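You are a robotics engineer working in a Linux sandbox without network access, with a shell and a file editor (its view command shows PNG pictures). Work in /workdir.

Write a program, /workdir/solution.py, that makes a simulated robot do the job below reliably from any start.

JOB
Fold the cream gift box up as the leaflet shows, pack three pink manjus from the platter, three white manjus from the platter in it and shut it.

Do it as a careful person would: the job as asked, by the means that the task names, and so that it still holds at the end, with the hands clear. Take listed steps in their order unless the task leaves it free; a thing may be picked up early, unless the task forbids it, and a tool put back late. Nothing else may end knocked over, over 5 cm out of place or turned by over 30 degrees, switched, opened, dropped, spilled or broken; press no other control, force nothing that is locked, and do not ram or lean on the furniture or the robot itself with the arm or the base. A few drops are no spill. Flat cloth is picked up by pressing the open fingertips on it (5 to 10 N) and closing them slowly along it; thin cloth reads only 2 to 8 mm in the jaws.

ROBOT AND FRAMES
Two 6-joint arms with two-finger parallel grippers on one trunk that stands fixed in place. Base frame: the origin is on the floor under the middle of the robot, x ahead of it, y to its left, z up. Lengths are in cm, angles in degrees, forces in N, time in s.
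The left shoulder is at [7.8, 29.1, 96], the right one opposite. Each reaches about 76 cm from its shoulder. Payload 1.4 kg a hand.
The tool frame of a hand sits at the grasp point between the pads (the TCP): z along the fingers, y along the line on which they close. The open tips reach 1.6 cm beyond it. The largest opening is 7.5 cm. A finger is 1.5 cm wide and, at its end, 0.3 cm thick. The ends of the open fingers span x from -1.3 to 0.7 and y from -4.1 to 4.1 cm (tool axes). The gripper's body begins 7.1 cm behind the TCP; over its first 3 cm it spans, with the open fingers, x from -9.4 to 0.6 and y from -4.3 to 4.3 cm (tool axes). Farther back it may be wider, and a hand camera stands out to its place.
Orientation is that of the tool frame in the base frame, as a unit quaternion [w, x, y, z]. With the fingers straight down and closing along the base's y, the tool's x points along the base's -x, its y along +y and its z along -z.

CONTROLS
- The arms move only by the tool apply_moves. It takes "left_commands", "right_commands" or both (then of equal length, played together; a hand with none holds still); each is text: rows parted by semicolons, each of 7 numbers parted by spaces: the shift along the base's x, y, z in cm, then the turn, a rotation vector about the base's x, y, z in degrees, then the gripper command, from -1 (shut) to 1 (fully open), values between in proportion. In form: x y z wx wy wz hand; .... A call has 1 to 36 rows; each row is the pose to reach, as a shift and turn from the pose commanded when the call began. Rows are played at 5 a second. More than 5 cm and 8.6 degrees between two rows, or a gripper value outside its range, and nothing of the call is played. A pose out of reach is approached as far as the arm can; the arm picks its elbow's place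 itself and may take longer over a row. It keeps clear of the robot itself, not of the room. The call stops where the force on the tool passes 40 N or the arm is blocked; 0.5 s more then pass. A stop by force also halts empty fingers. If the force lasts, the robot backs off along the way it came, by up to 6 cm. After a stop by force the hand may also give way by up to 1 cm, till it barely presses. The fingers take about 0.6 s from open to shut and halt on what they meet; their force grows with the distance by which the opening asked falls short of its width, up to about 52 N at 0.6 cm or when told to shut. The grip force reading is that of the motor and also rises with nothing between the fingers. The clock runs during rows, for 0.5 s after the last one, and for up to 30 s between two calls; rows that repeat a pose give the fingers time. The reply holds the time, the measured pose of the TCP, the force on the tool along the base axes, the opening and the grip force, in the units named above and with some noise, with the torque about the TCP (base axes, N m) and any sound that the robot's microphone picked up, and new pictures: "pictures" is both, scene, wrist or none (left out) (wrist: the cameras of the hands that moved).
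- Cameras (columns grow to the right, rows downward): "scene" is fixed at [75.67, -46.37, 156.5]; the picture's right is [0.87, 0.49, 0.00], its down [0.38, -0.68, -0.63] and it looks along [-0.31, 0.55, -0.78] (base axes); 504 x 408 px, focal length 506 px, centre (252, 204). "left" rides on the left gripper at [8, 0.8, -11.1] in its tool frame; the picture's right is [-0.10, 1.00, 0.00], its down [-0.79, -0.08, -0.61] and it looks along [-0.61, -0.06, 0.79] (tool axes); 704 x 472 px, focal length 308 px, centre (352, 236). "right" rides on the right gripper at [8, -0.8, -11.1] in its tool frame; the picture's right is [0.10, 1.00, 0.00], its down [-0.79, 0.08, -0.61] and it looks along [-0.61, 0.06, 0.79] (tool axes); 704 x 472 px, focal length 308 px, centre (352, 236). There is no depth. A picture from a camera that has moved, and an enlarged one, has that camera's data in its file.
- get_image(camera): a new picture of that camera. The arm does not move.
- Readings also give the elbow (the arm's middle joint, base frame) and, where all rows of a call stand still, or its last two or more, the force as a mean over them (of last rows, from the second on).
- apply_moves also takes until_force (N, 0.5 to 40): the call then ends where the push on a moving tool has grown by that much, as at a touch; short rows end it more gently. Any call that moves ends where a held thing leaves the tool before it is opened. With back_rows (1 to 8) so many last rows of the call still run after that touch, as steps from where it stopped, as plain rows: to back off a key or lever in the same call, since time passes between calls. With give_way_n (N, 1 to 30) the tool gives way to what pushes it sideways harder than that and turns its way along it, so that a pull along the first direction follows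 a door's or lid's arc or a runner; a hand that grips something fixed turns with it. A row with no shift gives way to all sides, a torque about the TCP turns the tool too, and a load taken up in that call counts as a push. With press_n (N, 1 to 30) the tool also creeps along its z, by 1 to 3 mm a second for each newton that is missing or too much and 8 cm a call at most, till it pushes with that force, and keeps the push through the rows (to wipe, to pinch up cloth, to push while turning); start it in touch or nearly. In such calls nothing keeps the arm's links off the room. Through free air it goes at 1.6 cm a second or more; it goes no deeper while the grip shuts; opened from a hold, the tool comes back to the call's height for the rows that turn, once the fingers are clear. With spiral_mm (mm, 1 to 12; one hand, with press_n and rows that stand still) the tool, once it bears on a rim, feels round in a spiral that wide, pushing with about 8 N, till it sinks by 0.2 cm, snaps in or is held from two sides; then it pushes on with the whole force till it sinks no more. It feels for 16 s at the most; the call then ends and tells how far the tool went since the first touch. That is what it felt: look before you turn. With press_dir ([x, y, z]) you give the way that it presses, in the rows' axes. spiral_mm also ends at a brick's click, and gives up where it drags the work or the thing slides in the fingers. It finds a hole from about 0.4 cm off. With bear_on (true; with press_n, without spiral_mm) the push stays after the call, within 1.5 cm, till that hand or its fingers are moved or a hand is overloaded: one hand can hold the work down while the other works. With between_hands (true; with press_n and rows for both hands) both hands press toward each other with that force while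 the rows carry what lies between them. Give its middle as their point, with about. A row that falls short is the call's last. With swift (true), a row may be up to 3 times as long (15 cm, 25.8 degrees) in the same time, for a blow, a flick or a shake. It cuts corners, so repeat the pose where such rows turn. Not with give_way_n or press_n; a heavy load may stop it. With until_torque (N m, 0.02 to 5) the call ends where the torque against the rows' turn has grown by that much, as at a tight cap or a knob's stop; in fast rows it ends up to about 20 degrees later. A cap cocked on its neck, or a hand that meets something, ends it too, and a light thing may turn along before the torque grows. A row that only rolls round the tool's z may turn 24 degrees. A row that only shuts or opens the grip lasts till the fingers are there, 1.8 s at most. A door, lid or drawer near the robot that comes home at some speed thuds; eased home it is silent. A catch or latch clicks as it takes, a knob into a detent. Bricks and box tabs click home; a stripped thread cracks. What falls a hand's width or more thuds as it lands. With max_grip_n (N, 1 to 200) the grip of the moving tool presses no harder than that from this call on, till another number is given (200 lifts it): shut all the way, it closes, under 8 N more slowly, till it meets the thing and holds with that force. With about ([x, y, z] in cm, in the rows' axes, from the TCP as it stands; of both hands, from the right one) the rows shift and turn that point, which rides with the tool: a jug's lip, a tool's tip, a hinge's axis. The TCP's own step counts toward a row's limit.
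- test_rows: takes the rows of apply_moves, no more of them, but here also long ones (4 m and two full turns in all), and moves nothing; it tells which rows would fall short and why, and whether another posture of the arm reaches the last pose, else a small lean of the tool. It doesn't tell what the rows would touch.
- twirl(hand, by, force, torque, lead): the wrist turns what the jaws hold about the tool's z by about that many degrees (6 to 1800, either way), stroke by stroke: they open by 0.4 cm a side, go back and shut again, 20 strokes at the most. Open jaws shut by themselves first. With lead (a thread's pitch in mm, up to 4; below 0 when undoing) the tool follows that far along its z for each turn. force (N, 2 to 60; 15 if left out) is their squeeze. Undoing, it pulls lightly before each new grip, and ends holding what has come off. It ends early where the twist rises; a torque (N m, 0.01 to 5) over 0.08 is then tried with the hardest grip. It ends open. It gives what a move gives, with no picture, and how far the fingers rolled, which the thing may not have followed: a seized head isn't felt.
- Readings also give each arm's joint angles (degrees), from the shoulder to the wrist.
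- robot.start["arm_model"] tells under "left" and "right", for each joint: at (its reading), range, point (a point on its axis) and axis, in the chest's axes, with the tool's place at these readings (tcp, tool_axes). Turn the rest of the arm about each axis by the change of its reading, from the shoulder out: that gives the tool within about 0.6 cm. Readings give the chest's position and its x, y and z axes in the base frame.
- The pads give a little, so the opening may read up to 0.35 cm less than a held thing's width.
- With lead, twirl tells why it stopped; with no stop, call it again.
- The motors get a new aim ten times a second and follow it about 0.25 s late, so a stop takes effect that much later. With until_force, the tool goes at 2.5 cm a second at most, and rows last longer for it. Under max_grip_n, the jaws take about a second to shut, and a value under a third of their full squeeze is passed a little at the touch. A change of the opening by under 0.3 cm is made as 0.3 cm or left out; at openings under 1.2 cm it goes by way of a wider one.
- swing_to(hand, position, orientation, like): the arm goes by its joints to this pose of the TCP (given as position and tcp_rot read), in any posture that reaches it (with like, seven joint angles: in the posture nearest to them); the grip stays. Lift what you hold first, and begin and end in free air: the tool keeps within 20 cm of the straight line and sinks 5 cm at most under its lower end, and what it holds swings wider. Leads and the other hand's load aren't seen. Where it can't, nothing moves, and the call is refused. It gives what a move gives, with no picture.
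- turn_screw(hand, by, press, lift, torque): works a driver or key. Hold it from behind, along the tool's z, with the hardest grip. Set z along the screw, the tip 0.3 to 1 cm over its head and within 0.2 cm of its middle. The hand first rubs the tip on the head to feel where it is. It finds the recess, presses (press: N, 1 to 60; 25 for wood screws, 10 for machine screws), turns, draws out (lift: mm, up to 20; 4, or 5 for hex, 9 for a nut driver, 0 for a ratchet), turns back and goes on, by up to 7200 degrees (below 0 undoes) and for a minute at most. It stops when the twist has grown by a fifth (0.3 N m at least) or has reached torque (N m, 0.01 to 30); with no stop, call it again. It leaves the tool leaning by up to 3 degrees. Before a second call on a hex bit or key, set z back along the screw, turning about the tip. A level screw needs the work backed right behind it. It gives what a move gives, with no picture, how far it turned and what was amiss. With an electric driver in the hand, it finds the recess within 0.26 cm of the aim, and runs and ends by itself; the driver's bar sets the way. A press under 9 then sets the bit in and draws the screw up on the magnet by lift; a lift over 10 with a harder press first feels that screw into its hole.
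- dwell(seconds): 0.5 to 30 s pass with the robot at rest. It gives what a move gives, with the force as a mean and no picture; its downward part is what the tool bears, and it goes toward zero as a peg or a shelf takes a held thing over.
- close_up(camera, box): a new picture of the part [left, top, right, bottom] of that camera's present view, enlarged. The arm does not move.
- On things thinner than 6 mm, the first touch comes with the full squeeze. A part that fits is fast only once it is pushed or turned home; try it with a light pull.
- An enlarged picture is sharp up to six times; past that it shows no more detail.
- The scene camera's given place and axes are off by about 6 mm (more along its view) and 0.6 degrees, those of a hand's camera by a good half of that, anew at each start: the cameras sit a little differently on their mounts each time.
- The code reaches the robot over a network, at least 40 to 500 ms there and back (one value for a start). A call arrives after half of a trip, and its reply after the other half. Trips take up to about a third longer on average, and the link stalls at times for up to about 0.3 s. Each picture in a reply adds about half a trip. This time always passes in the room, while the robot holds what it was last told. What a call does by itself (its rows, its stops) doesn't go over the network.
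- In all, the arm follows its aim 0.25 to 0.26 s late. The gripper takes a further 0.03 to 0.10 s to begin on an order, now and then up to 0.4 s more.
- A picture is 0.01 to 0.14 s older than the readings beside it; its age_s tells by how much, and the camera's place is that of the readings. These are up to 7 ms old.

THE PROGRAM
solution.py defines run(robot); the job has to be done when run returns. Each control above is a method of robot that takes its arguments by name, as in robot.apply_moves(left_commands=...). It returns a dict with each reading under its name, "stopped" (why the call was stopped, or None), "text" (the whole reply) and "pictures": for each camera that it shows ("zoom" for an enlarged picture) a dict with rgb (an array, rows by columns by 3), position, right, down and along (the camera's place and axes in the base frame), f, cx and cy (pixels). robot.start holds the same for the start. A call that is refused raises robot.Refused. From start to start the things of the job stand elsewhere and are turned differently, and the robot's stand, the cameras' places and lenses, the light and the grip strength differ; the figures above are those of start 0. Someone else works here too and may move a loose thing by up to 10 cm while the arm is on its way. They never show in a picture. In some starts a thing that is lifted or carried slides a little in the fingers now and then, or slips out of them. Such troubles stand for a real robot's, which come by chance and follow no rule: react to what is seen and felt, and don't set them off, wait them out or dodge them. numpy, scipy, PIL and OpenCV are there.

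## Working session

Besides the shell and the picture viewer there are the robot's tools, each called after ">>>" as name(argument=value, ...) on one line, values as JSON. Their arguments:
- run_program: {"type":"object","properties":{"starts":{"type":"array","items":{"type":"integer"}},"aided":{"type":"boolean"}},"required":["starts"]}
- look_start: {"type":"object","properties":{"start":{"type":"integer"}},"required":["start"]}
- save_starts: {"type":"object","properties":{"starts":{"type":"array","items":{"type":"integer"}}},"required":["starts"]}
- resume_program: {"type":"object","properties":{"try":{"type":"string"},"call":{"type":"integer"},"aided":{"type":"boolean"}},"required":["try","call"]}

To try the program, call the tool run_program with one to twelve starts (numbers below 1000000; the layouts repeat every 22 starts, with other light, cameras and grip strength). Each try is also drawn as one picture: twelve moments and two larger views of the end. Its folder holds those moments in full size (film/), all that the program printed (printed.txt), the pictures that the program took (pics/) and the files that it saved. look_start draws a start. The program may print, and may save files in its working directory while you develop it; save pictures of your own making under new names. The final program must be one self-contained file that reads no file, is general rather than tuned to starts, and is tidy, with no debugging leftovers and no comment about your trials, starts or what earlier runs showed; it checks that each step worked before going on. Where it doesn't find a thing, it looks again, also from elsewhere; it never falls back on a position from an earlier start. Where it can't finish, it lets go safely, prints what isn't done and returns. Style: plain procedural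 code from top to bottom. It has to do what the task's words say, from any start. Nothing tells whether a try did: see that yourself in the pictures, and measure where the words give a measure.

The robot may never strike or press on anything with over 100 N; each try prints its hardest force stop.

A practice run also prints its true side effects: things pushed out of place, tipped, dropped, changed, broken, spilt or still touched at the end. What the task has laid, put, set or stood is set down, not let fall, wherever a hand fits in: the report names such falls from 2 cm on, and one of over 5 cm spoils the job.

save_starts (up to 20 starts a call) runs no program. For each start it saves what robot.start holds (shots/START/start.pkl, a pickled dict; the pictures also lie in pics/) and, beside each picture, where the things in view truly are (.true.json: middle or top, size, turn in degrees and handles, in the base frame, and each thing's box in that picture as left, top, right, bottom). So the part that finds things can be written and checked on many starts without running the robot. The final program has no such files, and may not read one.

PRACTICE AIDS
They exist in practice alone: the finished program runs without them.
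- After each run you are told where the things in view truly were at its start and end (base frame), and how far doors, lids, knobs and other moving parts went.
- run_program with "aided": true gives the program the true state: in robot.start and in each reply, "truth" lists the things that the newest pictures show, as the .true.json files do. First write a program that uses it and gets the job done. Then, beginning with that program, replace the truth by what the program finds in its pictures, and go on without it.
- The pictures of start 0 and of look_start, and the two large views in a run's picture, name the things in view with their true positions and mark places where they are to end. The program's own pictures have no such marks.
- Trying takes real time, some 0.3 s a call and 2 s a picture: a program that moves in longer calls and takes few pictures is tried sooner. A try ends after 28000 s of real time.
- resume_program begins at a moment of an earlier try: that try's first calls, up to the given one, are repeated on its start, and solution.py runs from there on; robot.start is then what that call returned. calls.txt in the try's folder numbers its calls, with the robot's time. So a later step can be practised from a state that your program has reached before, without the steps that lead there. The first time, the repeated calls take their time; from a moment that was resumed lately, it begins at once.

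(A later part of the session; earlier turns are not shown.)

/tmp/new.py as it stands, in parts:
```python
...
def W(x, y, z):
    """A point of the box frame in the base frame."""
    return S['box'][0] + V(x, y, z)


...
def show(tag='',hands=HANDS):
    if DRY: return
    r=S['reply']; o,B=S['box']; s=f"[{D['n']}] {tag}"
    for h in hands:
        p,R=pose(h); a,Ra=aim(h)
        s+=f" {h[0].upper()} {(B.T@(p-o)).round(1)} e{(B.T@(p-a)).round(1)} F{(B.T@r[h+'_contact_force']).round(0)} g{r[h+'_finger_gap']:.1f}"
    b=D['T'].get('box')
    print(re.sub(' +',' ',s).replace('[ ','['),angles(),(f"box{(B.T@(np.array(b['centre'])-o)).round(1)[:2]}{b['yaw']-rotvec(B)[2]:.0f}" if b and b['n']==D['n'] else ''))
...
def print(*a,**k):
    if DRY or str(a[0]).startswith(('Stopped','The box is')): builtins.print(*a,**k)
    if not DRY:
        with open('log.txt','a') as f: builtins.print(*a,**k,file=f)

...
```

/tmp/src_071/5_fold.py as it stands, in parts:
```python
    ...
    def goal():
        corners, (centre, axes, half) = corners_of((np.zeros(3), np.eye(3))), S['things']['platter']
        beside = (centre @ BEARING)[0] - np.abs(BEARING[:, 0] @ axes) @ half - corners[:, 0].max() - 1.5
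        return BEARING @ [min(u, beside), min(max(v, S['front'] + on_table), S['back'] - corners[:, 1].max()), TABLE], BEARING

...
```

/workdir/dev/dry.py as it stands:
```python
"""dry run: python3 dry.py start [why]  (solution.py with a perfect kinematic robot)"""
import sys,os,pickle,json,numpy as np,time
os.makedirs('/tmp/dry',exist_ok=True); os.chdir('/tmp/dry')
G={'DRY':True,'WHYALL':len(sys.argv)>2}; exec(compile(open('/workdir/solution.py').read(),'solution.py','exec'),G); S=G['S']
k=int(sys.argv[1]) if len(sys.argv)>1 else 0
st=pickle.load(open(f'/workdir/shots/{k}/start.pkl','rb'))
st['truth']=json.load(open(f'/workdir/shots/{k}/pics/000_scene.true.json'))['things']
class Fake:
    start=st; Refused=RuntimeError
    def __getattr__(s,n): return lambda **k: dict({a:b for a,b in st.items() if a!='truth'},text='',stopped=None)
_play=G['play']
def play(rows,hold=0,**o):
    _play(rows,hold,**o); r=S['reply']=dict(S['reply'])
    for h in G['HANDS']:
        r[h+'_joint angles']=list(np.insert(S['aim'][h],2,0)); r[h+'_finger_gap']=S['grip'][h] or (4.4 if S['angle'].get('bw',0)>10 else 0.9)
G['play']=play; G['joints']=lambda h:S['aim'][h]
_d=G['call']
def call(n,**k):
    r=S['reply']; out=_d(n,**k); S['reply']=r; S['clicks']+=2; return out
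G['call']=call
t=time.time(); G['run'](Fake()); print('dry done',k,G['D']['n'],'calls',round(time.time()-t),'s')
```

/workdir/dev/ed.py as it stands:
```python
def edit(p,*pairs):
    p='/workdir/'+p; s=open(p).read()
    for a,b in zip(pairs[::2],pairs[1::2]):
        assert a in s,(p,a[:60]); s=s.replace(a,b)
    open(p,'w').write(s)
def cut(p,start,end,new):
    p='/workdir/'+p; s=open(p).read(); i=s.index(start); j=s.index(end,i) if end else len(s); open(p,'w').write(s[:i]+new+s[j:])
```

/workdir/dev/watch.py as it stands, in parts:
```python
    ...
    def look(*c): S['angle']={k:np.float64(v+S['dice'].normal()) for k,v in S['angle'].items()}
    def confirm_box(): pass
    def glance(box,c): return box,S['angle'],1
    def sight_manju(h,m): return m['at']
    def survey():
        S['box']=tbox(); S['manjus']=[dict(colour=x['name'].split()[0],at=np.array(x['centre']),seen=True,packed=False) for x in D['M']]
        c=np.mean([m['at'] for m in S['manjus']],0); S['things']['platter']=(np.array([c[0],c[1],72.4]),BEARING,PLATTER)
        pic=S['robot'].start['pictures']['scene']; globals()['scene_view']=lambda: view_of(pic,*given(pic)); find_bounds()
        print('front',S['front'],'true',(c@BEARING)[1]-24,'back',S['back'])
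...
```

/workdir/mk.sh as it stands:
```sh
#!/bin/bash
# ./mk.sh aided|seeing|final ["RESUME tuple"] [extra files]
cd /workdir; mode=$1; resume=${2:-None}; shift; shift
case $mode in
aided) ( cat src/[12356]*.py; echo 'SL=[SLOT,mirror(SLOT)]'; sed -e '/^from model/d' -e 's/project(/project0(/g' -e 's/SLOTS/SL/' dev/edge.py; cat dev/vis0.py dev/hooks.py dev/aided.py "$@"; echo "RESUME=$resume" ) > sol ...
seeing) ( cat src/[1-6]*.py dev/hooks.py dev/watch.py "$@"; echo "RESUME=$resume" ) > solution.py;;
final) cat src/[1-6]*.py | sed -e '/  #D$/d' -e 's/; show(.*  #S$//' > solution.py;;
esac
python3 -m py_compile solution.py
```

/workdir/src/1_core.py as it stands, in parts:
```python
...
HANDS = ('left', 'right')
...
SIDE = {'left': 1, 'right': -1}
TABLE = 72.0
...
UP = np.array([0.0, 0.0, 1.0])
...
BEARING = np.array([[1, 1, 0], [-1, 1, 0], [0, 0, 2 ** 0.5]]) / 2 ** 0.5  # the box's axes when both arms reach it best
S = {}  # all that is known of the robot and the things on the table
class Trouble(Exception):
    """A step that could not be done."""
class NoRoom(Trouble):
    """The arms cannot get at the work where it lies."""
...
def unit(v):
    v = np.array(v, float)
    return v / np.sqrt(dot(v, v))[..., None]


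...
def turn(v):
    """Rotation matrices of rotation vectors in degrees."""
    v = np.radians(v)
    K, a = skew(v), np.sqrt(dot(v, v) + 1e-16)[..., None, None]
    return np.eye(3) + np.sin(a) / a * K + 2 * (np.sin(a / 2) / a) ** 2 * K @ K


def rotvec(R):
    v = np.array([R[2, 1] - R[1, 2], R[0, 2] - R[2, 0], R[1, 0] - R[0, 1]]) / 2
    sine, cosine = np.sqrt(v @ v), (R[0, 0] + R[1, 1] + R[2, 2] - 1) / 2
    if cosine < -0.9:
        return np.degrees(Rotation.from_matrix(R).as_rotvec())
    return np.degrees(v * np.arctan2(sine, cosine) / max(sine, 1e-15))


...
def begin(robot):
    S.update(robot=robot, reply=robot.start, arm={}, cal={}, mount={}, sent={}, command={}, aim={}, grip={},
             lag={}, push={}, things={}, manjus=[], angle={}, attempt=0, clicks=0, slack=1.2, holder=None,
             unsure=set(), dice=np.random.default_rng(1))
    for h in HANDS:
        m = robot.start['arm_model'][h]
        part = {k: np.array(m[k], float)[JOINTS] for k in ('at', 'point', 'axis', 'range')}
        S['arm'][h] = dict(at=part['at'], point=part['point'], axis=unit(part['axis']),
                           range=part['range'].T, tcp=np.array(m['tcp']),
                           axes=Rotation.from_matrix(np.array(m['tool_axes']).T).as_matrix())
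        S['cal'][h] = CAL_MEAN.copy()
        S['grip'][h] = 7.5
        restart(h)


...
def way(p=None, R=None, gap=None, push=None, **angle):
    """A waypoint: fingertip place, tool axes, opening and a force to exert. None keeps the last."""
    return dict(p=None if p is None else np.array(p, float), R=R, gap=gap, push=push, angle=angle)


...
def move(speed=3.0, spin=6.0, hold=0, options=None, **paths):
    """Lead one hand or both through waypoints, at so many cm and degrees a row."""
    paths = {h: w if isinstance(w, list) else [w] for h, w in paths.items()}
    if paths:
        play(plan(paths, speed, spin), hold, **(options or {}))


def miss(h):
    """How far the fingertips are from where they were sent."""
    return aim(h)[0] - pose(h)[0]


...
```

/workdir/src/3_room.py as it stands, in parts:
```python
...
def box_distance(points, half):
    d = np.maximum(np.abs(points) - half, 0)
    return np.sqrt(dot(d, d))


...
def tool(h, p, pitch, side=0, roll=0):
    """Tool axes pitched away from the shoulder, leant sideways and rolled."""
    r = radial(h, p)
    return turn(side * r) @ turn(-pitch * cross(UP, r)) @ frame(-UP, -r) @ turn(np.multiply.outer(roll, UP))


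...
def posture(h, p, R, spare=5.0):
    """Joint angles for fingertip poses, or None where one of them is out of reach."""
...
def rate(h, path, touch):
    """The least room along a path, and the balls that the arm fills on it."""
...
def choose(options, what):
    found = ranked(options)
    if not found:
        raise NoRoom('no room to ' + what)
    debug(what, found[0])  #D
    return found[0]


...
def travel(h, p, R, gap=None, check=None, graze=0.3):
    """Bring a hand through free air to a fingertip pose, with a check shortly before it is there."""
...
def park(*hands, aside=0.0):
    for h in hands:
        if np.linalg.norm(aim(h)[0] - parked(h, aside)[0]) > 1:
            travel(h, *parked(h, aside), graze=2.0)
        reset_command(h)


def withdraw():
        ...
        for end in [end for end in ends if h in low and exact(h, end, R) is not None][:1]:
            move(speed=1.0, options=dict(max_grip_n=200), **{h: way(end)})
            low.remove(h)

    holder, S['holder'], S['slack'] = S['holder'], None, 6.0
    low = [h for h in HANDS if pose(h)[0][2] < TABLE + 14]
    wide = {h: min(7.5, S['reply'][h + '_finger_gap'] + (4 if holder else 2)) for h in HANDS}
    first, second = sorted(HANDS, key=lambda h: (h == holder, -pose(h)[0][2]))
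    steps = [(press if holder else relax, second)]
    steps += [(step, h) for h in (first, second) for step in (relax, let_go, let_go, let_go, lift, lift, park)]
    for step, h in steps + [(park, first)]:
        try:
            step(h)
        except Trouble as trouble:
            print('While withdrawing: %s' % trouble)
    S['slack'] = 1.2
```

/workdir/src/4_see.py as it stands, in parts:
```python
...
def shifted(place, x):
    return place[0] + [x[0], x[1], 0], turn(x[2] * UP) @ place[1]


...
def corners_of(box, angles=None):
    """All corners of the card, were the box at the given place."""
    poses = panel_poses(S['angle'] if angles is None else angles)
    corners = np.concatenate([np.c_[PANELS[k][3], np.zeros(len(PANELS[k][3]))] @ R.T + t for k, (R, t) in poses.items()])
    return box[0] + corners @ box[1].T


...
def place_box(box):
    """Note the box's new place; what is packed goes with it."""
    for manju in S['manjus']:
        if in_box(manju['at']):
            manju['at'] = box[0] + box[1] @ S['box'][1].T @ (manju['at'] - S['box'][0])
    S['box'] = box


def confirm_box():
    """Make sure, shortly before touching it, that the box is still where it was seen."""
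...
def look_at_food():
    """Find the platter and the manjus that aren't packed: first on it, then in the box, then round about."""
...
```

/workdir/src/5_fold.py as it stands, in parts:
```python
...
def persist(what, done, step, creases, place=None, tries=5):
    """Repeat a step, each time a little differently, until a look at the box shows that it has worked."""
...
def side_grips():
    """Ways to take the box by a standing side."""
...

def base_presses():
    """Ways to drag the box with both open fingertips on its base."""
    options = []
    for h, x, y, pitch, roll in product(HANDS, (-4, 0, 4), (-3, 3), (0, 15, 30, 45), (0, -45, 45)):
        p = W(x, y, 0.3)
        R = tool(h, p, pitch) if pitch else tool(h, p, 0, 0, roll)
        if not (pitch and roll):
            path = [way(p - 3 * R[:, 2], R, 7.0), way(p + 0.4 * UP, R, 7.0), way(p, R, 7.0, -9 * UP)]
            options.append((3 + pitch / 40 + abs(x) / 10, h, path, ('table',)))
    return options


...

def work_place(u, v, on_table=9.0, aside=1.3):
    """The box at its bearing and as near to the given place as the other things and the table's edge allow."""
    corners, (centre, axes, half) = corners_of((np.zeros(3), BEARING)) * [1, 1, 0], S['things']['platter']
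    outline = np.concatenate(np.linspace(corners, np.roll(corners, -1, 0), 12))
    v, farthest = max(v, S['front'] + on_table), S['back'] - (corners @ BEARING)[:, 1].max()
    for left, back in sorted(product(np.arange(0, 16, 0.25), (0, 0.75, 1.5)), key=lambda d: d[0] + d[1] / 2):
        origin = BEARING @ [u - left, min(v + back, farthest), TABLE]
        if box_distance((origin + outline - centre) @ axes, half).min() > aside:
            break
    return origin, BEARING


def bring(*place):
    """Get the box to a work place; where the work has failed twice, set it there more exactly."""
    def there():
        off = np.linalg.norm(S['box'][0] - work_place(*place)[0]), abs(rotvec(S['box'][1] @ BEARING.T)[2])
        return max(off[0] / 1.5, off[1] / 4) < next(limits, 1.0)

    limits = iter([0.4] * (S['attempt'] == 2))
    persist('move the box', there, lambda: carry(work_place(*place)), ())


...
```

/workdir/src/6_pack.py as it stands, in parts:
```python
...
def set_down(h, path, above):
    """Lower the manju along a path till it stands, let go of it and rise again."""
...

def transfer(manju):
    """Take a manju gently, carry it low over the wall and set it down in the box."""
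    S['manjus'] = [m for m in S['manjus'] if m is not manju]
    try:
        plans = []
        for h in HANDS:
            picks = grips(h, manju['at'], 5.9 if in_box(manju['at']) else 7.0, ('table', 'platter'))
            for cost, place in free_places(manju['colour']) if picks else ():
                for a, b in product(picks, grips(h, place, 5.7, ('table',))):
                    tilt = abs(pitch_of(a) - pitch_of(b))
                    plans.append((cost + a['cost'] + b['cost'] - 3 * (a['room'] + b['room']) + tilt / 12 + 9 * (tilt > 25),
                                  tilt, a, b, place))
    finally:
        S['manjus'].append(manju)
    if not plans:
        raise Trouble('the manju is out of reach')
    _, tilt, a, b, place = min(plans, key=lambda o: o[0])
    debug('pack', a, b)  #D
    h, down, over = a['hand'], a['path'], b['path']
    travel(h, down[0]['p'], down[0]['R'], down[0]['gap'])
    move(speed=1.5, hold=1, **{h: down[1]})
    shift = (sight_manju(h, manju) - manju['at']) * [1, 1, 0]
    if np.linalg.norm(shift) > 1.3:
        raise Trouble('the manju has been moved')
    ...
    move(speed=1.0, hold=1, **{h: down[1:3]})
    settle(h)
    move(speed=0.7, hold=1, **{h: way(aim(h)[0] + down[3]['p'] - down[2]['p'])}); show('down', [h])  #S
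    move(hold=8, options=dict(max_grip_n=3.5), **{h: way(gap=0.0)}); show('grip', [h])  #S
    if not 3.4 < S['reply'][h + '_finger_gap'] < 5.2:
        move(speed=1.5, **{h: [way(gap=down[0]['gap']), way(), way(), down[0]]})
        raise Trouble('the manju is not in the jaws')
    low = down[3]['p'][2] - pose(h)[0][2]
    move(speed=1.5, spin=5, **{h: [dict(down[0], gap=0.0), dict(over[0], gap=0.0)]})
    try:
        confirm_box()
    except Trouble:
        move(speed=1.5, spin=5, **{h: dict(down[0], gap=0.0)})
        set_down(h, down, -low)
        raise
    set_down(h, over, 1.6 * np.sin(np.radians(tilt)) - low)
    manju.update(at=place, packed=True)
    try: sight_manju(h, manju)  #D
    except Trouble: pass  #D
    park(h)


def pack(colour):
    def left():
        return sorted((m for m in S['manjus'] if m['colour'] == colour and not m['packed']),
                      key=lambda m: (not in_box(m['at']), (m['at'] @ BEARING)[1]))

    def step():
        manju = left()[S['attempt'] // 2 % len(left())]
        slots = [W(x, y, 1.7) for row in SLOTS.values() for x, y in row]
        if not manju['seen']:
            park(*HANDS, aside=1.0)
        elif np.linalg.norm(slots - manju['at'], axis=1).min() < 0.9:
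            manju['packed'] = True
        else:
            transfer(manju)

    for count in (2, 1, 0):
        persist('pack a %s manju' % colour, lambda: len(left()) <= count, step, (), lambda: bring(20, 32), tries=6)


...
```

```bash
cd /workdir/dev; (OMP_NUM_THREADS=1 timeout 550 python3 dry.py 20 > /tmp/d20.txt 2>&1 &  OMP_NUM_THREADS=1 timeout 550 python3 dry.py 3 > /tmp/d3.txt 2>&1; wait); cut -c1-170 /tmp/d20.txt | grep -v '^\[' ; tail -12 /tmp/d3.txt | cut -c1-170
```

```text
front 20.235296028903537 true 18.50890266233128 back 77.38131835567084
views left 5
views right 5
 > fold the left side l c0.3 robot1.1 p[-13. 4. 3.] z[0.1 -0. ] r c2.1 wt1.7 p[6. 3. 0.] z[-0. 0.7] ap2.2
 > move the box l c0.0 lbe1.5 p[-10. 3. 7.] z[0. 0.] 
 > fold the right side l c1.0 manjus1.5 p[13. -0. 3.] z[-0.1 0. ] r c1.6 robot0.7 p[-6. 0. 0.] z[0. 0.6] ap0.4
 > move the box l c0.0 lbe1.5 p[-10. 3. 7.] z[0. 0.] 
 > fold the left back ear l c0.0 bw2.6 p[-11. 11. 7.] z[0.1 -0. ] r c0.6 rfe3.0 p[5. -10. 0.] z[-0. 0.3] ap1.8
 > fold the right back ear l c3.7 bw2.6 p[11. 12. 7.] z[-0.1 0.1] r c0.7 lfe2.4 p[0. -4. 0.] z[-0.1 0.4] ap2.0
 > fold the right back ear l c0.9 base2.8 p[6. 10. 7.] z[0. -0.1] r c1.2 lfe1.5 p[0. -10. 0.] z[0.2 0.3] ap1.8
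 > fold the right front ear l c0.7 fw2.6 p[11. -13. 7.] z[-0.1 0.1] r c1.0 ls-0.1 p[-6. -4. 0.] z[0.4 0.4] ap-0.1
 > move the box l c0.3 base2.9 p[-11. -0. 7.] z[0. 0.] 
 > fold the left front ear l c0.6 robot1.0 p[-11. -10. 7.] z[0.1 -0.3] r c0.8 rs1.3 p[6. 0. 0.] z[-0.2 0.4] ap1.7
 > lift the front r c1.0 rs1.6 p[8. -15. 3.] z[-0.1 0. ] l c0.9 fw0.7 p[-2. -6. 0.] z[0.1 -0.5] ap0.8
 > raise the front r c0.5 rfe3.7 p[0. -16. 5.] z[0. 0.2] l c1.3 rbe0.8 p[0. 4. 0.] z[0.1 -0.2] ap0.7
 > roll the front r c0.0 wt1.6 p[-4. -16. 8.] z[0. 0.2] l c1.4 rbe2.0 p[0. 6. 0.] z[0.2 -0.4] ap3.4
 > move the box l c0.3 manjus1.1 p[10. 0. 7.] z[0. 0.] 
 > fold the tuck flap l c0.0 lf7.0 p[-3. 29. 3.] z[0. -0.1] r c1.6 rbe0.4 p[-0. 17. 0.] z[-0.1 0.6] ap-0.2
 > fold the right wing l c0.0 lf3.3 p[12. 19. 3.] z[-0.1 0. ] r c2.5 robot1.2 p[-4. 17. 0.] z[-0. 0.7] ap0.5
 > fold the left wing l c0.0 lf3.3 p[-12. 19. 3.] z[0.1 -0. ] r c1.4 rbe2.7 p[2. 17. 0.] z[-0.1 0.6] ap2.0
 > move the box l c0.6 base2.9 p[10. 0. 7.] z[0. 0.] 
 > crease the back wall l c0.2 llw1.4 p[-10. -1. 8.] z[0. 0.2] 
 > pack r c0.4 rs0.8 p[15. 3. 7.] z[0.1 0.1] r c0.1 iw1.6 p[0. -3. 7.] z[-0. 0.2] 
 > pack l c0.4 rlw1.3 p[15. 11. 7.] z[0.5 0. ] l c0.8 manjus0.5 p[6. -3. 7.] z[0.3 -0.5] 
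 > pack l c0.5 rlw0.5 p[15. 18. 7.] z[0.5 -0. ] l c0.5 manjus0.9 p[0. 3. 7.] z[0.4 -0.1] 
 > pack r c0.4 manjus4.5 p[23. 3. 7.] z[0.2 0.5] r c0.5 manjus0.4 p[-6. 3. 7.] z[-0.3 0.5] 
 > pack r c0.4 manjus4.5 p[23. 11. 7.] z[0.1 0.5] r c0.6 manjus0.4 p[6. 3. 7.] z[0.3 0.5] 
 > pack l c0.8 rs0.9 p[23. 19. 7.] z[0.4 0.6] l c0.9 ls0.1 p[-6. -3. 7.] z[-0.1 0.5] 
 > shut the lid l c1.0 rbe2.5 p[2. 27. 12.] z[0.6 -0.4] r c1.1 robot1.1 p[1. -10. 7.] z[-0.2 0.6] ap1.8
The box is folded, packed and shut.
dry done 20 342 calls 78 s
 > pack r c0.4 manjus2.0 p[24. 11. 7.] z[0.2 0.5] r c0.3 ls0.3 p[-6. -3. 7.] z[-0.1 0.4] 
 > pack l c0.8 table2.2 p[24. 19. 7.] z[0.5 0.6] l c0.8 ls0.2 p[6. -3. 7.] z[0.6 -0.3] 
 > pack r c0.3 manjus3.6 p[32. 3. 7.] z[0.2 0.4] r c0.3 rbe1.8 p[-0. 3. 7.] z[-0. 0.5] 
 > pack r c0.5 manjus4.1 p[32. 11. 7.] z[0.3 0.6] r c0.6 manjus0.3 p[-6. 4. 7.] z[-0.3 0.6] 
Trying to pack a white manju: the manju is out of reach
Trying to pack a white manju: the manju is out of reach
Trying to pack a white manju: the manju is out of reach
Trying to pack a white manju: the manju is out of reach
Trying to pack a white manju: the manju is out of reach
Trying to pack a white manju: the manju is out of reach
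Stopped: could not pack a white manju. Not done: pack the white manjus; shut the box.
dry done 3 292 calls 73 s
```

```bash
cd /workdir; cat > /tmp/e.py <<'EOF'
from ed import *
cut('src/5_fold.py', 'def base_presses(', 'def work_place(', '''def presses(spots, touch):
    """Ways to drag a flat thing with both open fingertips on one of the spots, each given with its cost."""
    options = []
    for h, (cost, p), pitch, roll in product(HANDS, spots, (0, 15, 30, 45), (0, -45, 45)):
        if not (pitch and roll):
            R = tool(h, p, pitch, 0, roll)
            path = [way(p - 3 * R[:, 2], R, 7.0), way(p + 0.4 * UP, R, 7.0), way(p, R, 7.0, -9 * UP)]
            options.append((cost + pitch / 40, h, path, touch))
    return options


def drag(h, path, end, check=None):
    """Take hold of a thing along a path, slide it to where a second path begins and let go along that."""
    travel(h, path[0]['p'], path[0]['R'], path[0]['gap'], check)
    move(speed=1.0, hold=3, options=dict(max_grip_n=200), **{h: path[1:]})
    if end[0]['gap']:
        lead = end[0]['push'] + 4 * unit(end[0]['p'] - path[-1]['p']); show('pressed', [h])  #S
        move(speed=1.0, spin=3, hold=1, **{h: [way(push=lead), dict(end[0], push=lead)]}); show('dragged', [h])  #S
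        end = [dict(w, p=w['p'] - miss(h) * [1, 1, 0]) for w in end]
    else:
        move(speed=1.0, spin=3, hold=1, **{h: dict(end[0], p=end[0]['p'] + 0.2 * UP)}); show('moved', [h])  #S
    move(speed=1.0, **{h: [dict(end[1], push=np.zeros(3)), way(), way(), end[2]]})


def carry(goal):
    """Slide the box to another place and bearing."""
    def at_goal(path):
        return [dict(w, p=goal[0] + spin @ (w['p'] - now[0]), R=spin @ w['R']) for w in path[::-1]]

    now, found = S['box'], []
    spin = goal[1] @ now[1].T
    spots = [(3 + abs(x) / 10 + (y < 0) / 2, W(x, y, 0.3)) for x in (-4, 0, 4) for y in (-3, 3, 6)]
    for cost, h, path, touch in side_grips() + presses(spots, ('table',)):
        S['box'] = goal
        room = rate(h, at_goal(path), touch)[0]
        S['box'] = now
        if room > 0:
            found.append((cost + max(0, 1.5 - room), h, path, touch))
    a = choose(found, 'move the box')
    drag(a['hand'], a['path'], at_goal(a['path']), confirm_box)
    place_box(goal)
    park(a['hand'])


def beside_platter(box, shift=0):
    """The room on the table between the box at a place and the platter, were that shifted."""
    corners, (centre, axes, half) = corners_of(box), S['things']['platter']
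    outline = np.concatenate(np.linspace(corners, np.roll(corners, -1, 0), 12))
    return box_distance(((outline - centre - shift) @ axes)[:, :2], half[:2]).min()


''')
cut('src/5_fold.py', 'def work_place(', 'def bring(', '''def work_place(u, v, on_table=9.0, aside=1.3):
    """The box at its bearing and as near to the given place as the other things and the table's edge allow."""
    v, farthest = max(v, S['front'] + on_table), S['back'] - corners_of((np.zeros(3), np.eye(3)))[:, 1].max()
    for left, back in sorted(product(np.arange(0, 16, 0.25), (0, 0.75, 1.5)), key=lambda d: d[0] + d[1] / 2):
        box = BEARING @ [u - left, min(v + back, farthest), TABLE], BEARING
        if beside_platter(box) > aside:
            break
    return box


''')
edit('src/3_room.py', '''    steps = [(press if holder else relax, second)]
    steps += [(step, h) for h in (first, second) for step in (relax, let_go, let_go, let_go, lift, lift, park)]
    for step, h in steps + [(park, first)]:
''', '''    order, steps = (relax, let_go, let_go, let_go, lift, lift, park), [] if holder else [(relax, second)]
    for step in order:
        steps += [(press, second)] * bool(holder) + [(step, first)]
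    for step, h in steps + [(step, second) for step in order] + [(park, first)]:
''')
edit('src/6_pack.py', "raise Trouble('the manju is out of reach')", "raise NoRoom('the manju is out of reach')",
'''    move(speed=1.5, spin=5, **{h: [dict(down[0], gap=0.0), dict(over[0], gap=0.0)]})
    try:
        confirm_box()
    except Trouble:
        move(speed=1.5, spin=5, **{h: dict(down[0], gap=0.0)})
        set_down(h, down, -low)
        raise
''', '''    try:
        move(speed=1.5, spin=5, **{h: [dict(down[0], gap=0.0), dict(over[0], gap=0.0)]})
        confirm_box()
    except Trouble:
        if S['reply'][h + '_finger_gap'] > 3.4:
            move(speed=1.5, spin=5, **{h: dict(down[0], gap=0.0)})
            set_down(h, down, -low)
        raise
''',
'''def pack(colour):
''', '''def slide_platter(shift):
    """Drag the platter by a free part of it, and keep count of how far the hands have moved it."""
    centre, axes, half = S['things']['platter']
    spots = [(np.hypot(x, y) / 5, centre + axes @ [x, y, half[2]]) for x in (-2.5, 0, 2.5) for y in range(-8, 9, 2)]
    a = choose(presses(spots, ('table', 'platter')), 'move the platter')
    drag(a['hand'], a['path'], [dict(w, p=w['p'] + shift) for w in a['path'][::-1]])
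    park(a['hand'])
    look_at_food()
    S['pulled'] = S['pulled'] + S['things']['platter'][0] - centre


def fetch(manju):
    """Pull the platter a little nearer for a manju on it that lies too far away."""
    def distance(shift):
        return min(np.linalg.norm((manju['at'] + shift)[:2] - [6, 30 * SIDE[h]]) for h in HANDS)

    centre, axes, half = S['things']['platter']
    shifts = [turn(bearing * UP) @ BEARING @ [0, -3, 0] for bearing in range(-90, 91, 15)]
    shifts = [d for d in shifts if beside_platter(S['box'], d) > 0.5 and ((centre + d) @ BEARING)[1] > S['front'] + 8]
    if not shifts or distance(0) < 62 or box_distance((manju['at'] - centre) @ axes, half) > 2:
        raise Trouble('there is no room for a hand at the manju')
    slide_platter(min(shifts, key=distance))


def pack(colour):
''',
'''        else:
            transfer(manju)
''', '''        else:
            try:
                transfer(manju)
            except NoRoom:
                fetch(manju)
''',
'''lambda: bring(20, 32), tries=6)
''', '''lambda: bring(20, 32), tries=7)
    persist('put the platter back', lambda: np.linalg.norm(S['pulled']) < 4, lambda: slide_platter(-S['pulled']), ())
''')
edit('src/1_core.py', "unsure=set(), dice", "pulled=np.zeros(3), unsure=set(), dice")
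EOF
cd dev; PYTHONPATH=. python3 /tmp/e.py; cd ..; sed -n '/^def look(/,/^def confirm_box/p' src/4_see.py
cat > dev/x_drag.py <<'EOF'

def fold_tray():
    o=S['box'][0]@BEARING
    if o[0]<10:
        bring(17,36,9,3); S['attempt']=0
    m=max(S['manjus'],key=lambda m:np.linalg.norm(m['at'][:2]-[6,-30]))
    try:
        fetch(m); print('pulled',S['pulled']@BEARING, rotvec(S['things']['platter'][1]))
        slide_platter(-S['pulled']); print('pulled',S['pulled']@BEARING, rotvec(S['things']['platter'][1]))
    except Trouble as t: print(t)
    raise Done()
class Done(Exception): pass
_run=run
def run(robot):
    try: _run(robot)
    except Done: pass
EOF
./mk.sh seeing None dev/x_drag.py; cd dev; for k in 3 20; do OMP_NUM_THREADS=1 python3 dry.py $k 2>&1 | tail -5 | cut -c1-200; done
```

```text
def look(*creases):
    """Find the box and the angles of its creases anew: where it should be, else round about; and then the food."""
    found = []
    for attempt, enough in enumerate((0.7, 0.6, 0.55, 0.45)):
        if attempt > 1:
            park(*HANDS, aside=attempt - 2.0)
        box = S['box']
        if attempt:
            view = scene_view()
            box = locate(view, lambda place: [v[::2] for v in box_outline(view, place, S['angle'], family(creases))],
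                         box, 8 + 6 * attempt, 60, 0.7)
        found.append(glance(box, creases))
        box, angles, fit = max(found, key=lambda o: o[2])
        if fit > enough:
            place_box(box)
            S['angle'] = angles
            look_at_food()
            checkpoint()  #D
            return
    raise Trouble('the box is not to be seen')


def place_box(box):
    """Note the box's new place; what is packed goes with it."""
    for manju in S['manjus']:
        if in_box(manju['at']):
            manju['at'] = box[0] + box[1] @ S['box'][1].T @ (manju['at'] - S['box'][0])
    S['box'] = box


def confirm_box():
    look_at_food()
    ~~~~~~~~~~~~^^
  File "solution.py", line 1122, in look_at_food
    view = scene_view(centre + grid(10 + span, 10 + span), 0)
TypeError: survey.<locals>.<lambda>() takes 0 positional arguments but 2 were given
    look_at_food()
    ~~~~~~~~~~~~^^
  File "solution.py", line 1122, in look_at_food
    view = scene_view(centre + grid(10 + span, 10 + span), 0)
TypeError: survey.<locals>.<lambda>() takes 0 positional arguments but 2 were given
```

```bash
cd /workdir; cat > /tmp/e.py <<'EOF'
from ed import *
edit('src/6_pack.py', "    park(a['hand'])\n    look_at_food()\n", "    park(a['hand'])\n    look()\n")
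edit('dev/watch.py', "    def confirm_box(): pass\n", """    def confirm_box(): pass
    _sp=slide_platter
    def slide_platter(d):
        _sp(d); c,a,h=S['things']['platter']; S['things']['platter']=c+d,a,h; S['pulled']=S['pulled']+d
        for m in S['manjus']:
            if not m['packed']: m['at']=m['at']+d
""")
EOF
cd dev; PYTHONPATH=. python3 /tmp/e.py; cd ..; ./mk.sh seeing None dev/x_drag.py; cd dev; for k in 3 20; do OMP_NUM_THREADS=1 python3 dry.py $k 2>&1 | tail -6 | cut -c1-200; done
```

```text
views right 5
 > move the platter l c1.1 manjus0.5 p[28. -2. 3.] z[0.7 0.2] 
pulled [-0.78 -2.9   0.  ] [  0.   0. -45.]
 > move the platter l c1.1 manjus0.7 p[27. -5. 3.] z[0.7 0.2] 
pulled [0. 0. 0.] [  0.   0. -45.]
dry done 3 24 calls 1 s
 > move the box l c3.0 base8.5 p[-0. 3. 3.] z[0. 0.] 
 > move the platter l c0.8 manjus0.9 p[24. 6. 3.] z[0.5 0.1] 
pulled [-2.6 -1.5  0. ] [  0.   0. -45.]
 > move the platter l c0.4 manjus1.3 p[22. 5. 4.] z[0.2 0.1] 
the left hand cannot reach [56.9  3.2 72.8]
dry done 20 27 calls 1 s
```

```bash
cd /workdir; cat > /tmp/e.py <<'EOF'
from ed import *
edit('src/6_pack.py', """    a = choose(presses(spots, ('table', 'platter')), 'move the platter')
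""", """    options = presses(spots, ('table', 'platter'))
    a = choose([o for o in options if posture(o[1], o[2][-1]['p'] + shift, o[2][-1]['R']) is not None], 'move the platter')
""")
EOF
cd dev; PYTHONPATH=. python3 /tmp/e.py; cd ..; ./mk.sh seeing None dev/x_drag.py; cd dev; for k in 20 18; do OMP_NUM_THREADS=1 python3 dry.py $k 2>&1 | tail -6 | cut -c1-200; done
```

```text
 > move the box l c3.0 base8.5 p[-0. 3. 3.] z[0. 0.] 
 > move the platter l c0.8 manjus0.9 p[24. 6. 3.] z[0.5 0.1] 
pulled [-2.6 -1.5  0. ] [  0.   0. -45.]
 > move the platter l c0.8 manjus1.0 p[21. 5. 3.] z[0.5 0.1] 
pulled [-0. -0.  0.] [  0.   0. -45.]
dry done 20 30 calls 1 s
views right 5
 > move the platter l c1.2 manjus0.7 p[28. -5. 3.] z[0.5 0.2] 
pulled [-2.6 -1.5  0. ] [  0.   0. -45.]
 > move the platter l c1.2 manjus0.7 p[25. -6. 3.] z[0.5 0.2] 
pulled [-0. -0.  0.] [  0.   0. -45.]
dry done 18 24 calls 1 s
```

>>> run_program(starts=[21,3], aided=true)

```text
start 21: the program ran to its end; ended at 155 s after 93 calls; force stops 0; side effects: none; picture: runs/079_start21/film.png
truly, at the start (base frame, cm): cream gift box middle [37.3, 26.3, 72.1], turned -56.0 degrees; pink manju middle [48.6, 0.5, 74.2], turned -45.0 degrees; cream gift box inside top [37.5, 26.4, 72.3], turned -56.0 degrees; pink manju middle [54.1, 6.0, 74.2], turned -45.0 degrees; pink manju middle [59.6, 11.5, 74.2], turned -45.0 degrees; white manju middle [65.3, 5.9, 74.2], turned -45.0 degrees; white manju middle [59.8, 0.4, 74.2], turned -45.0 degrees; white manju middle [54.2, -5.2, 74.2], turned -45.0 degrees; cream gift box wall top middle [26.5, 19.0, 72.1], turned to -0.0 degrees (shut 90.0, open 0.0); cream gift box front wall middle [28.9, 20.6, 72.1], turned to -0.0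 degrees (shut 90.0, open 0.0); cream gift box inner wall middle [24.1, 17.4, 72.1], turned to -0.0 degrees (shut 90.0, open 0.0); cream gift box right front ear middle [36.0, 10.1, 72.1], turned to -0.0 degrees (shut 90.0, open 0.0); cream gift box left front ear middle [21.7, 31.1, 72.1], turned to -0.0 degrees (shut 90.0, open 0.0); cream gift box right side middle [44.5, 15.8, 72.1], turned to 0.0 degrees (shut 90.0, open 0.0); cream gift box left side middle [30.2, 36.9, 72.1], turned to 0.0 degrees (shut 90.0, open 0.0); cream gift box back wall middle [45.8, 32.1, 72.1], turned to -0.0 degrees (shut 90.0, open 0.0)
truly, at the end (base frame, cm): cream gift box middle [34.7, 17.2, 72.2], turned -50.0 degrees; pink manju middle [48.6, 0.5, 74.2], turned -45.0 degrees; cream gift box inside top [34.9, 17.3, 72.3], turned -50.0 degrees; pink manju middle [54.1, 6.0, 74.2], turned -45.0 degrees; pink manju middle [59.6, 11.5, 74.2], turned -45.0 degrees; white manju middle [65.3, 5.9, 74.2], turned -45.0 degrees; white manju middle [59.8, 0.4, 74.2], turned -45.0 degrees; white manju middle [54.2, -5.2, 74.2], turned -45.0 degrees; cream gift box left back ear middle [34.5, 33.5, 72.2], turned to 0.0 degrees (shut 90.0, open 0.0); cream gift box left lid wing middle [42.9, 39.1, 72.2], turned to 0.0 degrees (shut 90.0, open 0.0); cream gift box left side middle [26.6, 27.0, 72.2], turned to 0.0 degrees (shut 90.0, open 0.0); cream gift box back wall middle [42.6, 23.7, 72.2], turned to -0.0 degrees (shut 90.0, open 0.0); cream gift box lid middle [50.1, 29.9, 72.2], turned to 0.0 degrees (shut 90.0, open 0.0); cream gift box left front ear middle [18.7, 20.5, 72.2], turned to 0.0 degrees (shut 90.0, open 0.0); cream gift box lid flap middle [57.2, 35.8, 72.1], turned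 to 0.0 degrees (shut 90.0, open 0.0); cream gift box front wall middle [26.8, 10.7, 72.2], turned to 0.0 degrees (shut 90.0, open 0.0)
truly, parts that move: cream gift box wall top turns from 90 (shut) to 0 (open) degrees: -0 at the start, -0 to -0 on the way, 0 at the end; cream gift box front wall turns from 90 (shut) to 0 (open) degrees: -0 at the start, -0 to -0 on the way, 0 at the end; cream gift box inner wall turns from 90 (shut) to 0 (open) degrees: -0 at the start, -0 to -0 on the way, 0 at the end; cream gift box right front ear turns from 90 (shut) to 0 (open) degrees: -0 at the start, -0 to -0 on the way, 0 at the end; cream gift box left front ear turns from 90 (shut) to 0 (open) degrees: -0 at the start, -0 to -0 on the way, 0 at the end; cream gift box right side turns from 90 (shut) to 0 (open) degrees: 0 at the start, 0 to 0 on the way, 0 at the end; cream gift box left side turns from 90 (shut) to 0 (open) degrees: 0 at the start, 0 to 0 on the way, 0 at the end; cream gift box back wall turns from 90 (shut) to 0 (open) degrees: -0 at the start, -0 to -0 on the way, -0 at the end
Stopped: could not move the box. Not done: fold the tray; fold the back wall, the wings and the flap; pack the pink manjus; pack the white manjus; shut the box.

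start 3: the program ran to its end; ended at 118 s after 60 calls; force stops 0; side effects: none; picture: runs/079_start3/film.png
truly, at the start (base frame, cm): cream gift box middle [44.0, 18.0, 72.1], turned -45.0 degrees; pink manju middle [66.7, 4.5, 74.2], turned -45.0 degrees; cream gift box inside top [44.2, 18.2, 72.3], turned -45.0 degrees; pink manju middle [55.7, -6.6, 74.2], turned -45.0 degrees; pink manju middle [61.2, -1.0, 74.2], turned -45.0 degrees; white manju middle [61.3, -12.2, 74.2], turned -45.0 degrees; white manju middle [72.3, -1.2, 74.2], turned -45.0 degrees; white manju middle [66.8, -6.7, 74.2], turned -45.0 degrees; cream gift box left front ear middle [27.8, 19.8, 72.1], turned to -0.0 degrees (shut 90.0, open 0.0); cream gift box wall top middle [34.7, 8.8, 72.1], turned to -0.0 degrees (shut 90.0, open 0.0); cream gift box front wall middle [36.8, 10.8, 72.1], turned to -0.0 degrees (shut 90.0, open 0.0); cream gift box inner wall middle [32.7, 6.8, 72.1], turned to -0.0 degrees (shut 90.0, open 0.0); cream gift box left side middle [35.1, 27.1, 72.1], turned to 0.0 degrees (shut 90.0, open 0.0); cream gift box right front ear middle [45.7, 1.8, 72.1], turned to -0.0 degrees (shut 90.0, open 0.0); cream gift box left back ear middle [42.3, 34.2, 72.1], turned to 0.0 degrees (shut 90.0, open 0.0); cream gift box back wall middle [51.3, 25.2, 72.1], turned to -0.0 degrees (shut 90.0, open 0.0)
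truly, at the end (base frame, cm): cream gift box middle [44.0, 18.0, 72.1], turned -45.0 degrees; pink manju middle [66.3, 4.2, 74.2], turned -45.0 degrees; cream gift box inside top [44.2, 18.2, 72.3], turned -45.0 degrees; pink manju middle [54.5, -6.5, 74.2], turned -41.0 degrees; pink manju middle [59.0, -1.8, 74.2], turned -34.0 degrees; white manju middle [61.0, -12.5, 74.2], turned -45.0 degrees; white manju middle [72.0, -1.4, 74.2], turned -45.0 degrees; white manju middle [66.5, -6.9, 74.2], turned -45.0 degrees; cream gift box left back ear middle [42.3, 34.2, 72.1], turned to 0.0 degrees (shut 90.0, open 0.0); cream gift box left side middle [35.1, 27.1, 72.1], turned to 0.0 degrees (shut 90.0, open 0.0); cream gift box left lid wing middle [50.2, 40.6, 72.1], turned to 0.0 degrees (shut 90.0, open 0.0); cream gift box left front ear middle [27.8, 19.8, 72.1], turned to -0.0 degrees (shut 90.0, open 0.0); cream gift box back wall middle [51.3, 25.2, 72.1], turned to -0.0 degrees (shut 90.0, open 0.0); cream gift box lid middle [58.2, 32.1, 72.1], turned to 0.0 degrees (shut 90.0, open 0.0); cream gift box front wall middle [36.8, 10.8, 72.1], turned to -0.0 degrees (shut 90.0, open 0.0); cream gift box lid flap middle [64.7, 38.6, 72.1], turned to 0.0 degrees (shut 90.0, open 0.0)
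truly, parts that move: cream gift box left front ear turns from 90 (shut) to 0 (open) degrees: -0 at the start, -0 to -0 on the way, -0 at the end; cream gift box wall top turns from 90 (shut) to 0 (open) degrees: -0 at the start, -0 to -0 on the way, -0 at the end; cream gift box front wall turns from 90 (shut) to 0 (open) degrees: -0 at the start, -0 to -0 on the way, -0 at the end; cream gift box inner wall turns from 90 (shut) to 0 (open) degrees: -0 at the start, -0 to -0 on the way, -0 at the end; cream gift box left side turns from 90 (shut) to 0 (open) degrees: 0 at the start, 0 to 0 on the way, 0 at the end; cream gift box right front ear turns from 90 (shut) to 0 (open) degrees: -0 at the start, -0 to -0 on the way, -0 at the end; cream gift box left back ear turns from 90 (shut) to 0 (open) degrees: 0 at the start, 0 to 0 on the way, 0 at the end; cream gift box back wall turns from 90 (shut) to 0 (open) degrees: -0 at the start, -0 to -0 on the way, -0 at the end
```

```bash
cd /workdir; for r in 079_start21 079_start3; do echo == $r; grep -v '   @' runs/$r/log.txt | cut -c1-200; done
```

```text
== 079_start21
   food 6  [0.9 0.9 0.9 0.9 0.9 0.9] [8. 7. 7. 7. 7. 7.]
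   calibrated 0.48 0.99 [0.92 0.93 0.9  0.98 0.93 0.91 0.97 0.93 0.96 0.95]
   food 43  [1.2 1.1 1.1 1.2 1.1 1.1] [8. 7. 7. 7. 7. 7.]
 = [45] look u6.9 v44.5 -56 q0.99 e[0. 0.] -0
 > move the box l c3.0 base8.5 p[0. 3. 3.] z[0. 0.] 
[50] pressed L [0.1 2.5 0. ] e[0.1 -0.5 -0.3] F[-1. -1. 11.] g7.0  box[0.8 0.7]-0
[51] dragged L [6.3 -4.5 0.2] e[0.3 -0.1 -0.1] F[-1. 4. 8.] g7.0  box[ 4.2 -3.9]3
 = [54] look u9.1 v36.8 -53 q0.45 e[2. 1.5] -0
 = [56] look u9.4 v39.3 -53 q0.99 e[-0. 0.] -0
 > move the box l c3.0 base8.5 p[0. 3. 3.] z[0. 0.] 
[61] pressed L [-0.2 2.5 0.1] e[-0.2 -0.5 -0.2] F[0. -1. 11.] g7.0  box[0.8 0.6]-0
[62] dragged L [2.7 -0.3 0.1] e[0.1 -0.3 -0.2] F[-1. 3. 10.] g7.0  box[ 2.4 -1. ]1
 = [65] look u10.8 v37.3 -52 q0.99 e[0.1 0. ] 0
 > move the box l c3.2 base8.5 p[-0. 6. 3.] z[0. 0.] 
[70] pressed L [0. 5.7 0.1] e[0. -0.3 -0.2] F[0. -0. 12.] g7.0  box[0.8 0.7]0
[71] dragged L [0.8 4.4 0.2] e[0.3 -0.3 -0.1] F[0. 5. 7.] g7.0  box[ 1.1 -0.1]1
 = [74] look u11.1 v36.5 -51 q0.99 e[-0. -0.] 0
 > move the box l c3.0 base8.5 p[0. 3. 3.] z[0. 0.] 
[79] pressed L [-0.2 2.5 0.1] e[-0.2 -0.5 -0.2] F[-1. 0. 10.] g7.0  box[0.8 0.6]0
[80] dragged L [0.5 2.2 0.1] e[-0.2 -0.4 -0.2] F[-5. 2. 9.] g7.0  box[1.  0.6]0
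 = [83] look u11.2 v36.4 -51 q0.99 e[ 0.1 -0. ] -0
 > move the box l c3.0 base8.5 p[-0. 3. 3.] z[0. 0.] 
[88] pressed L [-0.3 2.5 0.1] e[-0.3 -0.5 -0.2] F[-1. 1. 11.] g7.0  box[0.9 0.6]-0
[89] dragged L [0.5 2.1 0.1] e[0. -0.6 -0.2] F[-2. 3. 9.] g7.0  box[1.1 0.4]1
 = [92] look u11.5 v36.2 -50 q0.99 e[-0. -0.] 0
Stopped: could not move the box. Not done: fold the tray; fold the back wall, the wings and the flap; pack the pink manjus; pack the white manjus; shut the box.
== 079_start3
   food 6  [0.5 0.5 0.5 0.4 0.5 0.4] [7. 7. 7. 7. 7. 7.]
   calibrated 0.48 1.0 [0.99 1.   0.95 0.98 0.98 0.94 1.   0.96 0.98 0.95]
 = [45] look u18.0 v43.8 -45 q0.99 e[0. 0.] 0
 > move the platter l c1.1 manjus0.6 p[27. -2. 3.] z[0.7 0.2] 
[48] pressed L [29.4 -1.9 0.6] e[-0.1 -0.7 -0.2] F[-1. -1. 12.] g7.0  box[0.4 0.1]0
[49] dragged L [28.6 -4.4 0.6] e[-0.2 -0.3 -0.2] F[3. 3. 9.] g7.0  box[0.4 0.1]0
 = [52] look u18.0 v43.8 -45 q0.99 e[ 0. -0.] 0
pulled [-0.26 -0.94  0.  ] [  0.     0.   -44.86]
 > move the platter l c1.1 manjus1.7 p[27. -3. 3.] z[0.7 0.2] 
[55] pressed L [29.1 -2.7 0.6] e[-0.1 -0.6 -0.2] F[-2. -1. 13.] g7.0  box[0.4 0.1]0
[56] dragged L [29.3 -1.4 0.6] e[-0.2 -0.2 -0.2] F[-2. -4. 9.] g7.0  box[0.4 0.1]0
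 = [59] look u18.0 v43.8 -45 q0.99 e[ 0. -0.] 0
pulled [-0.07 -0.47  0.  ] [  0.     0.   -44.81]
```

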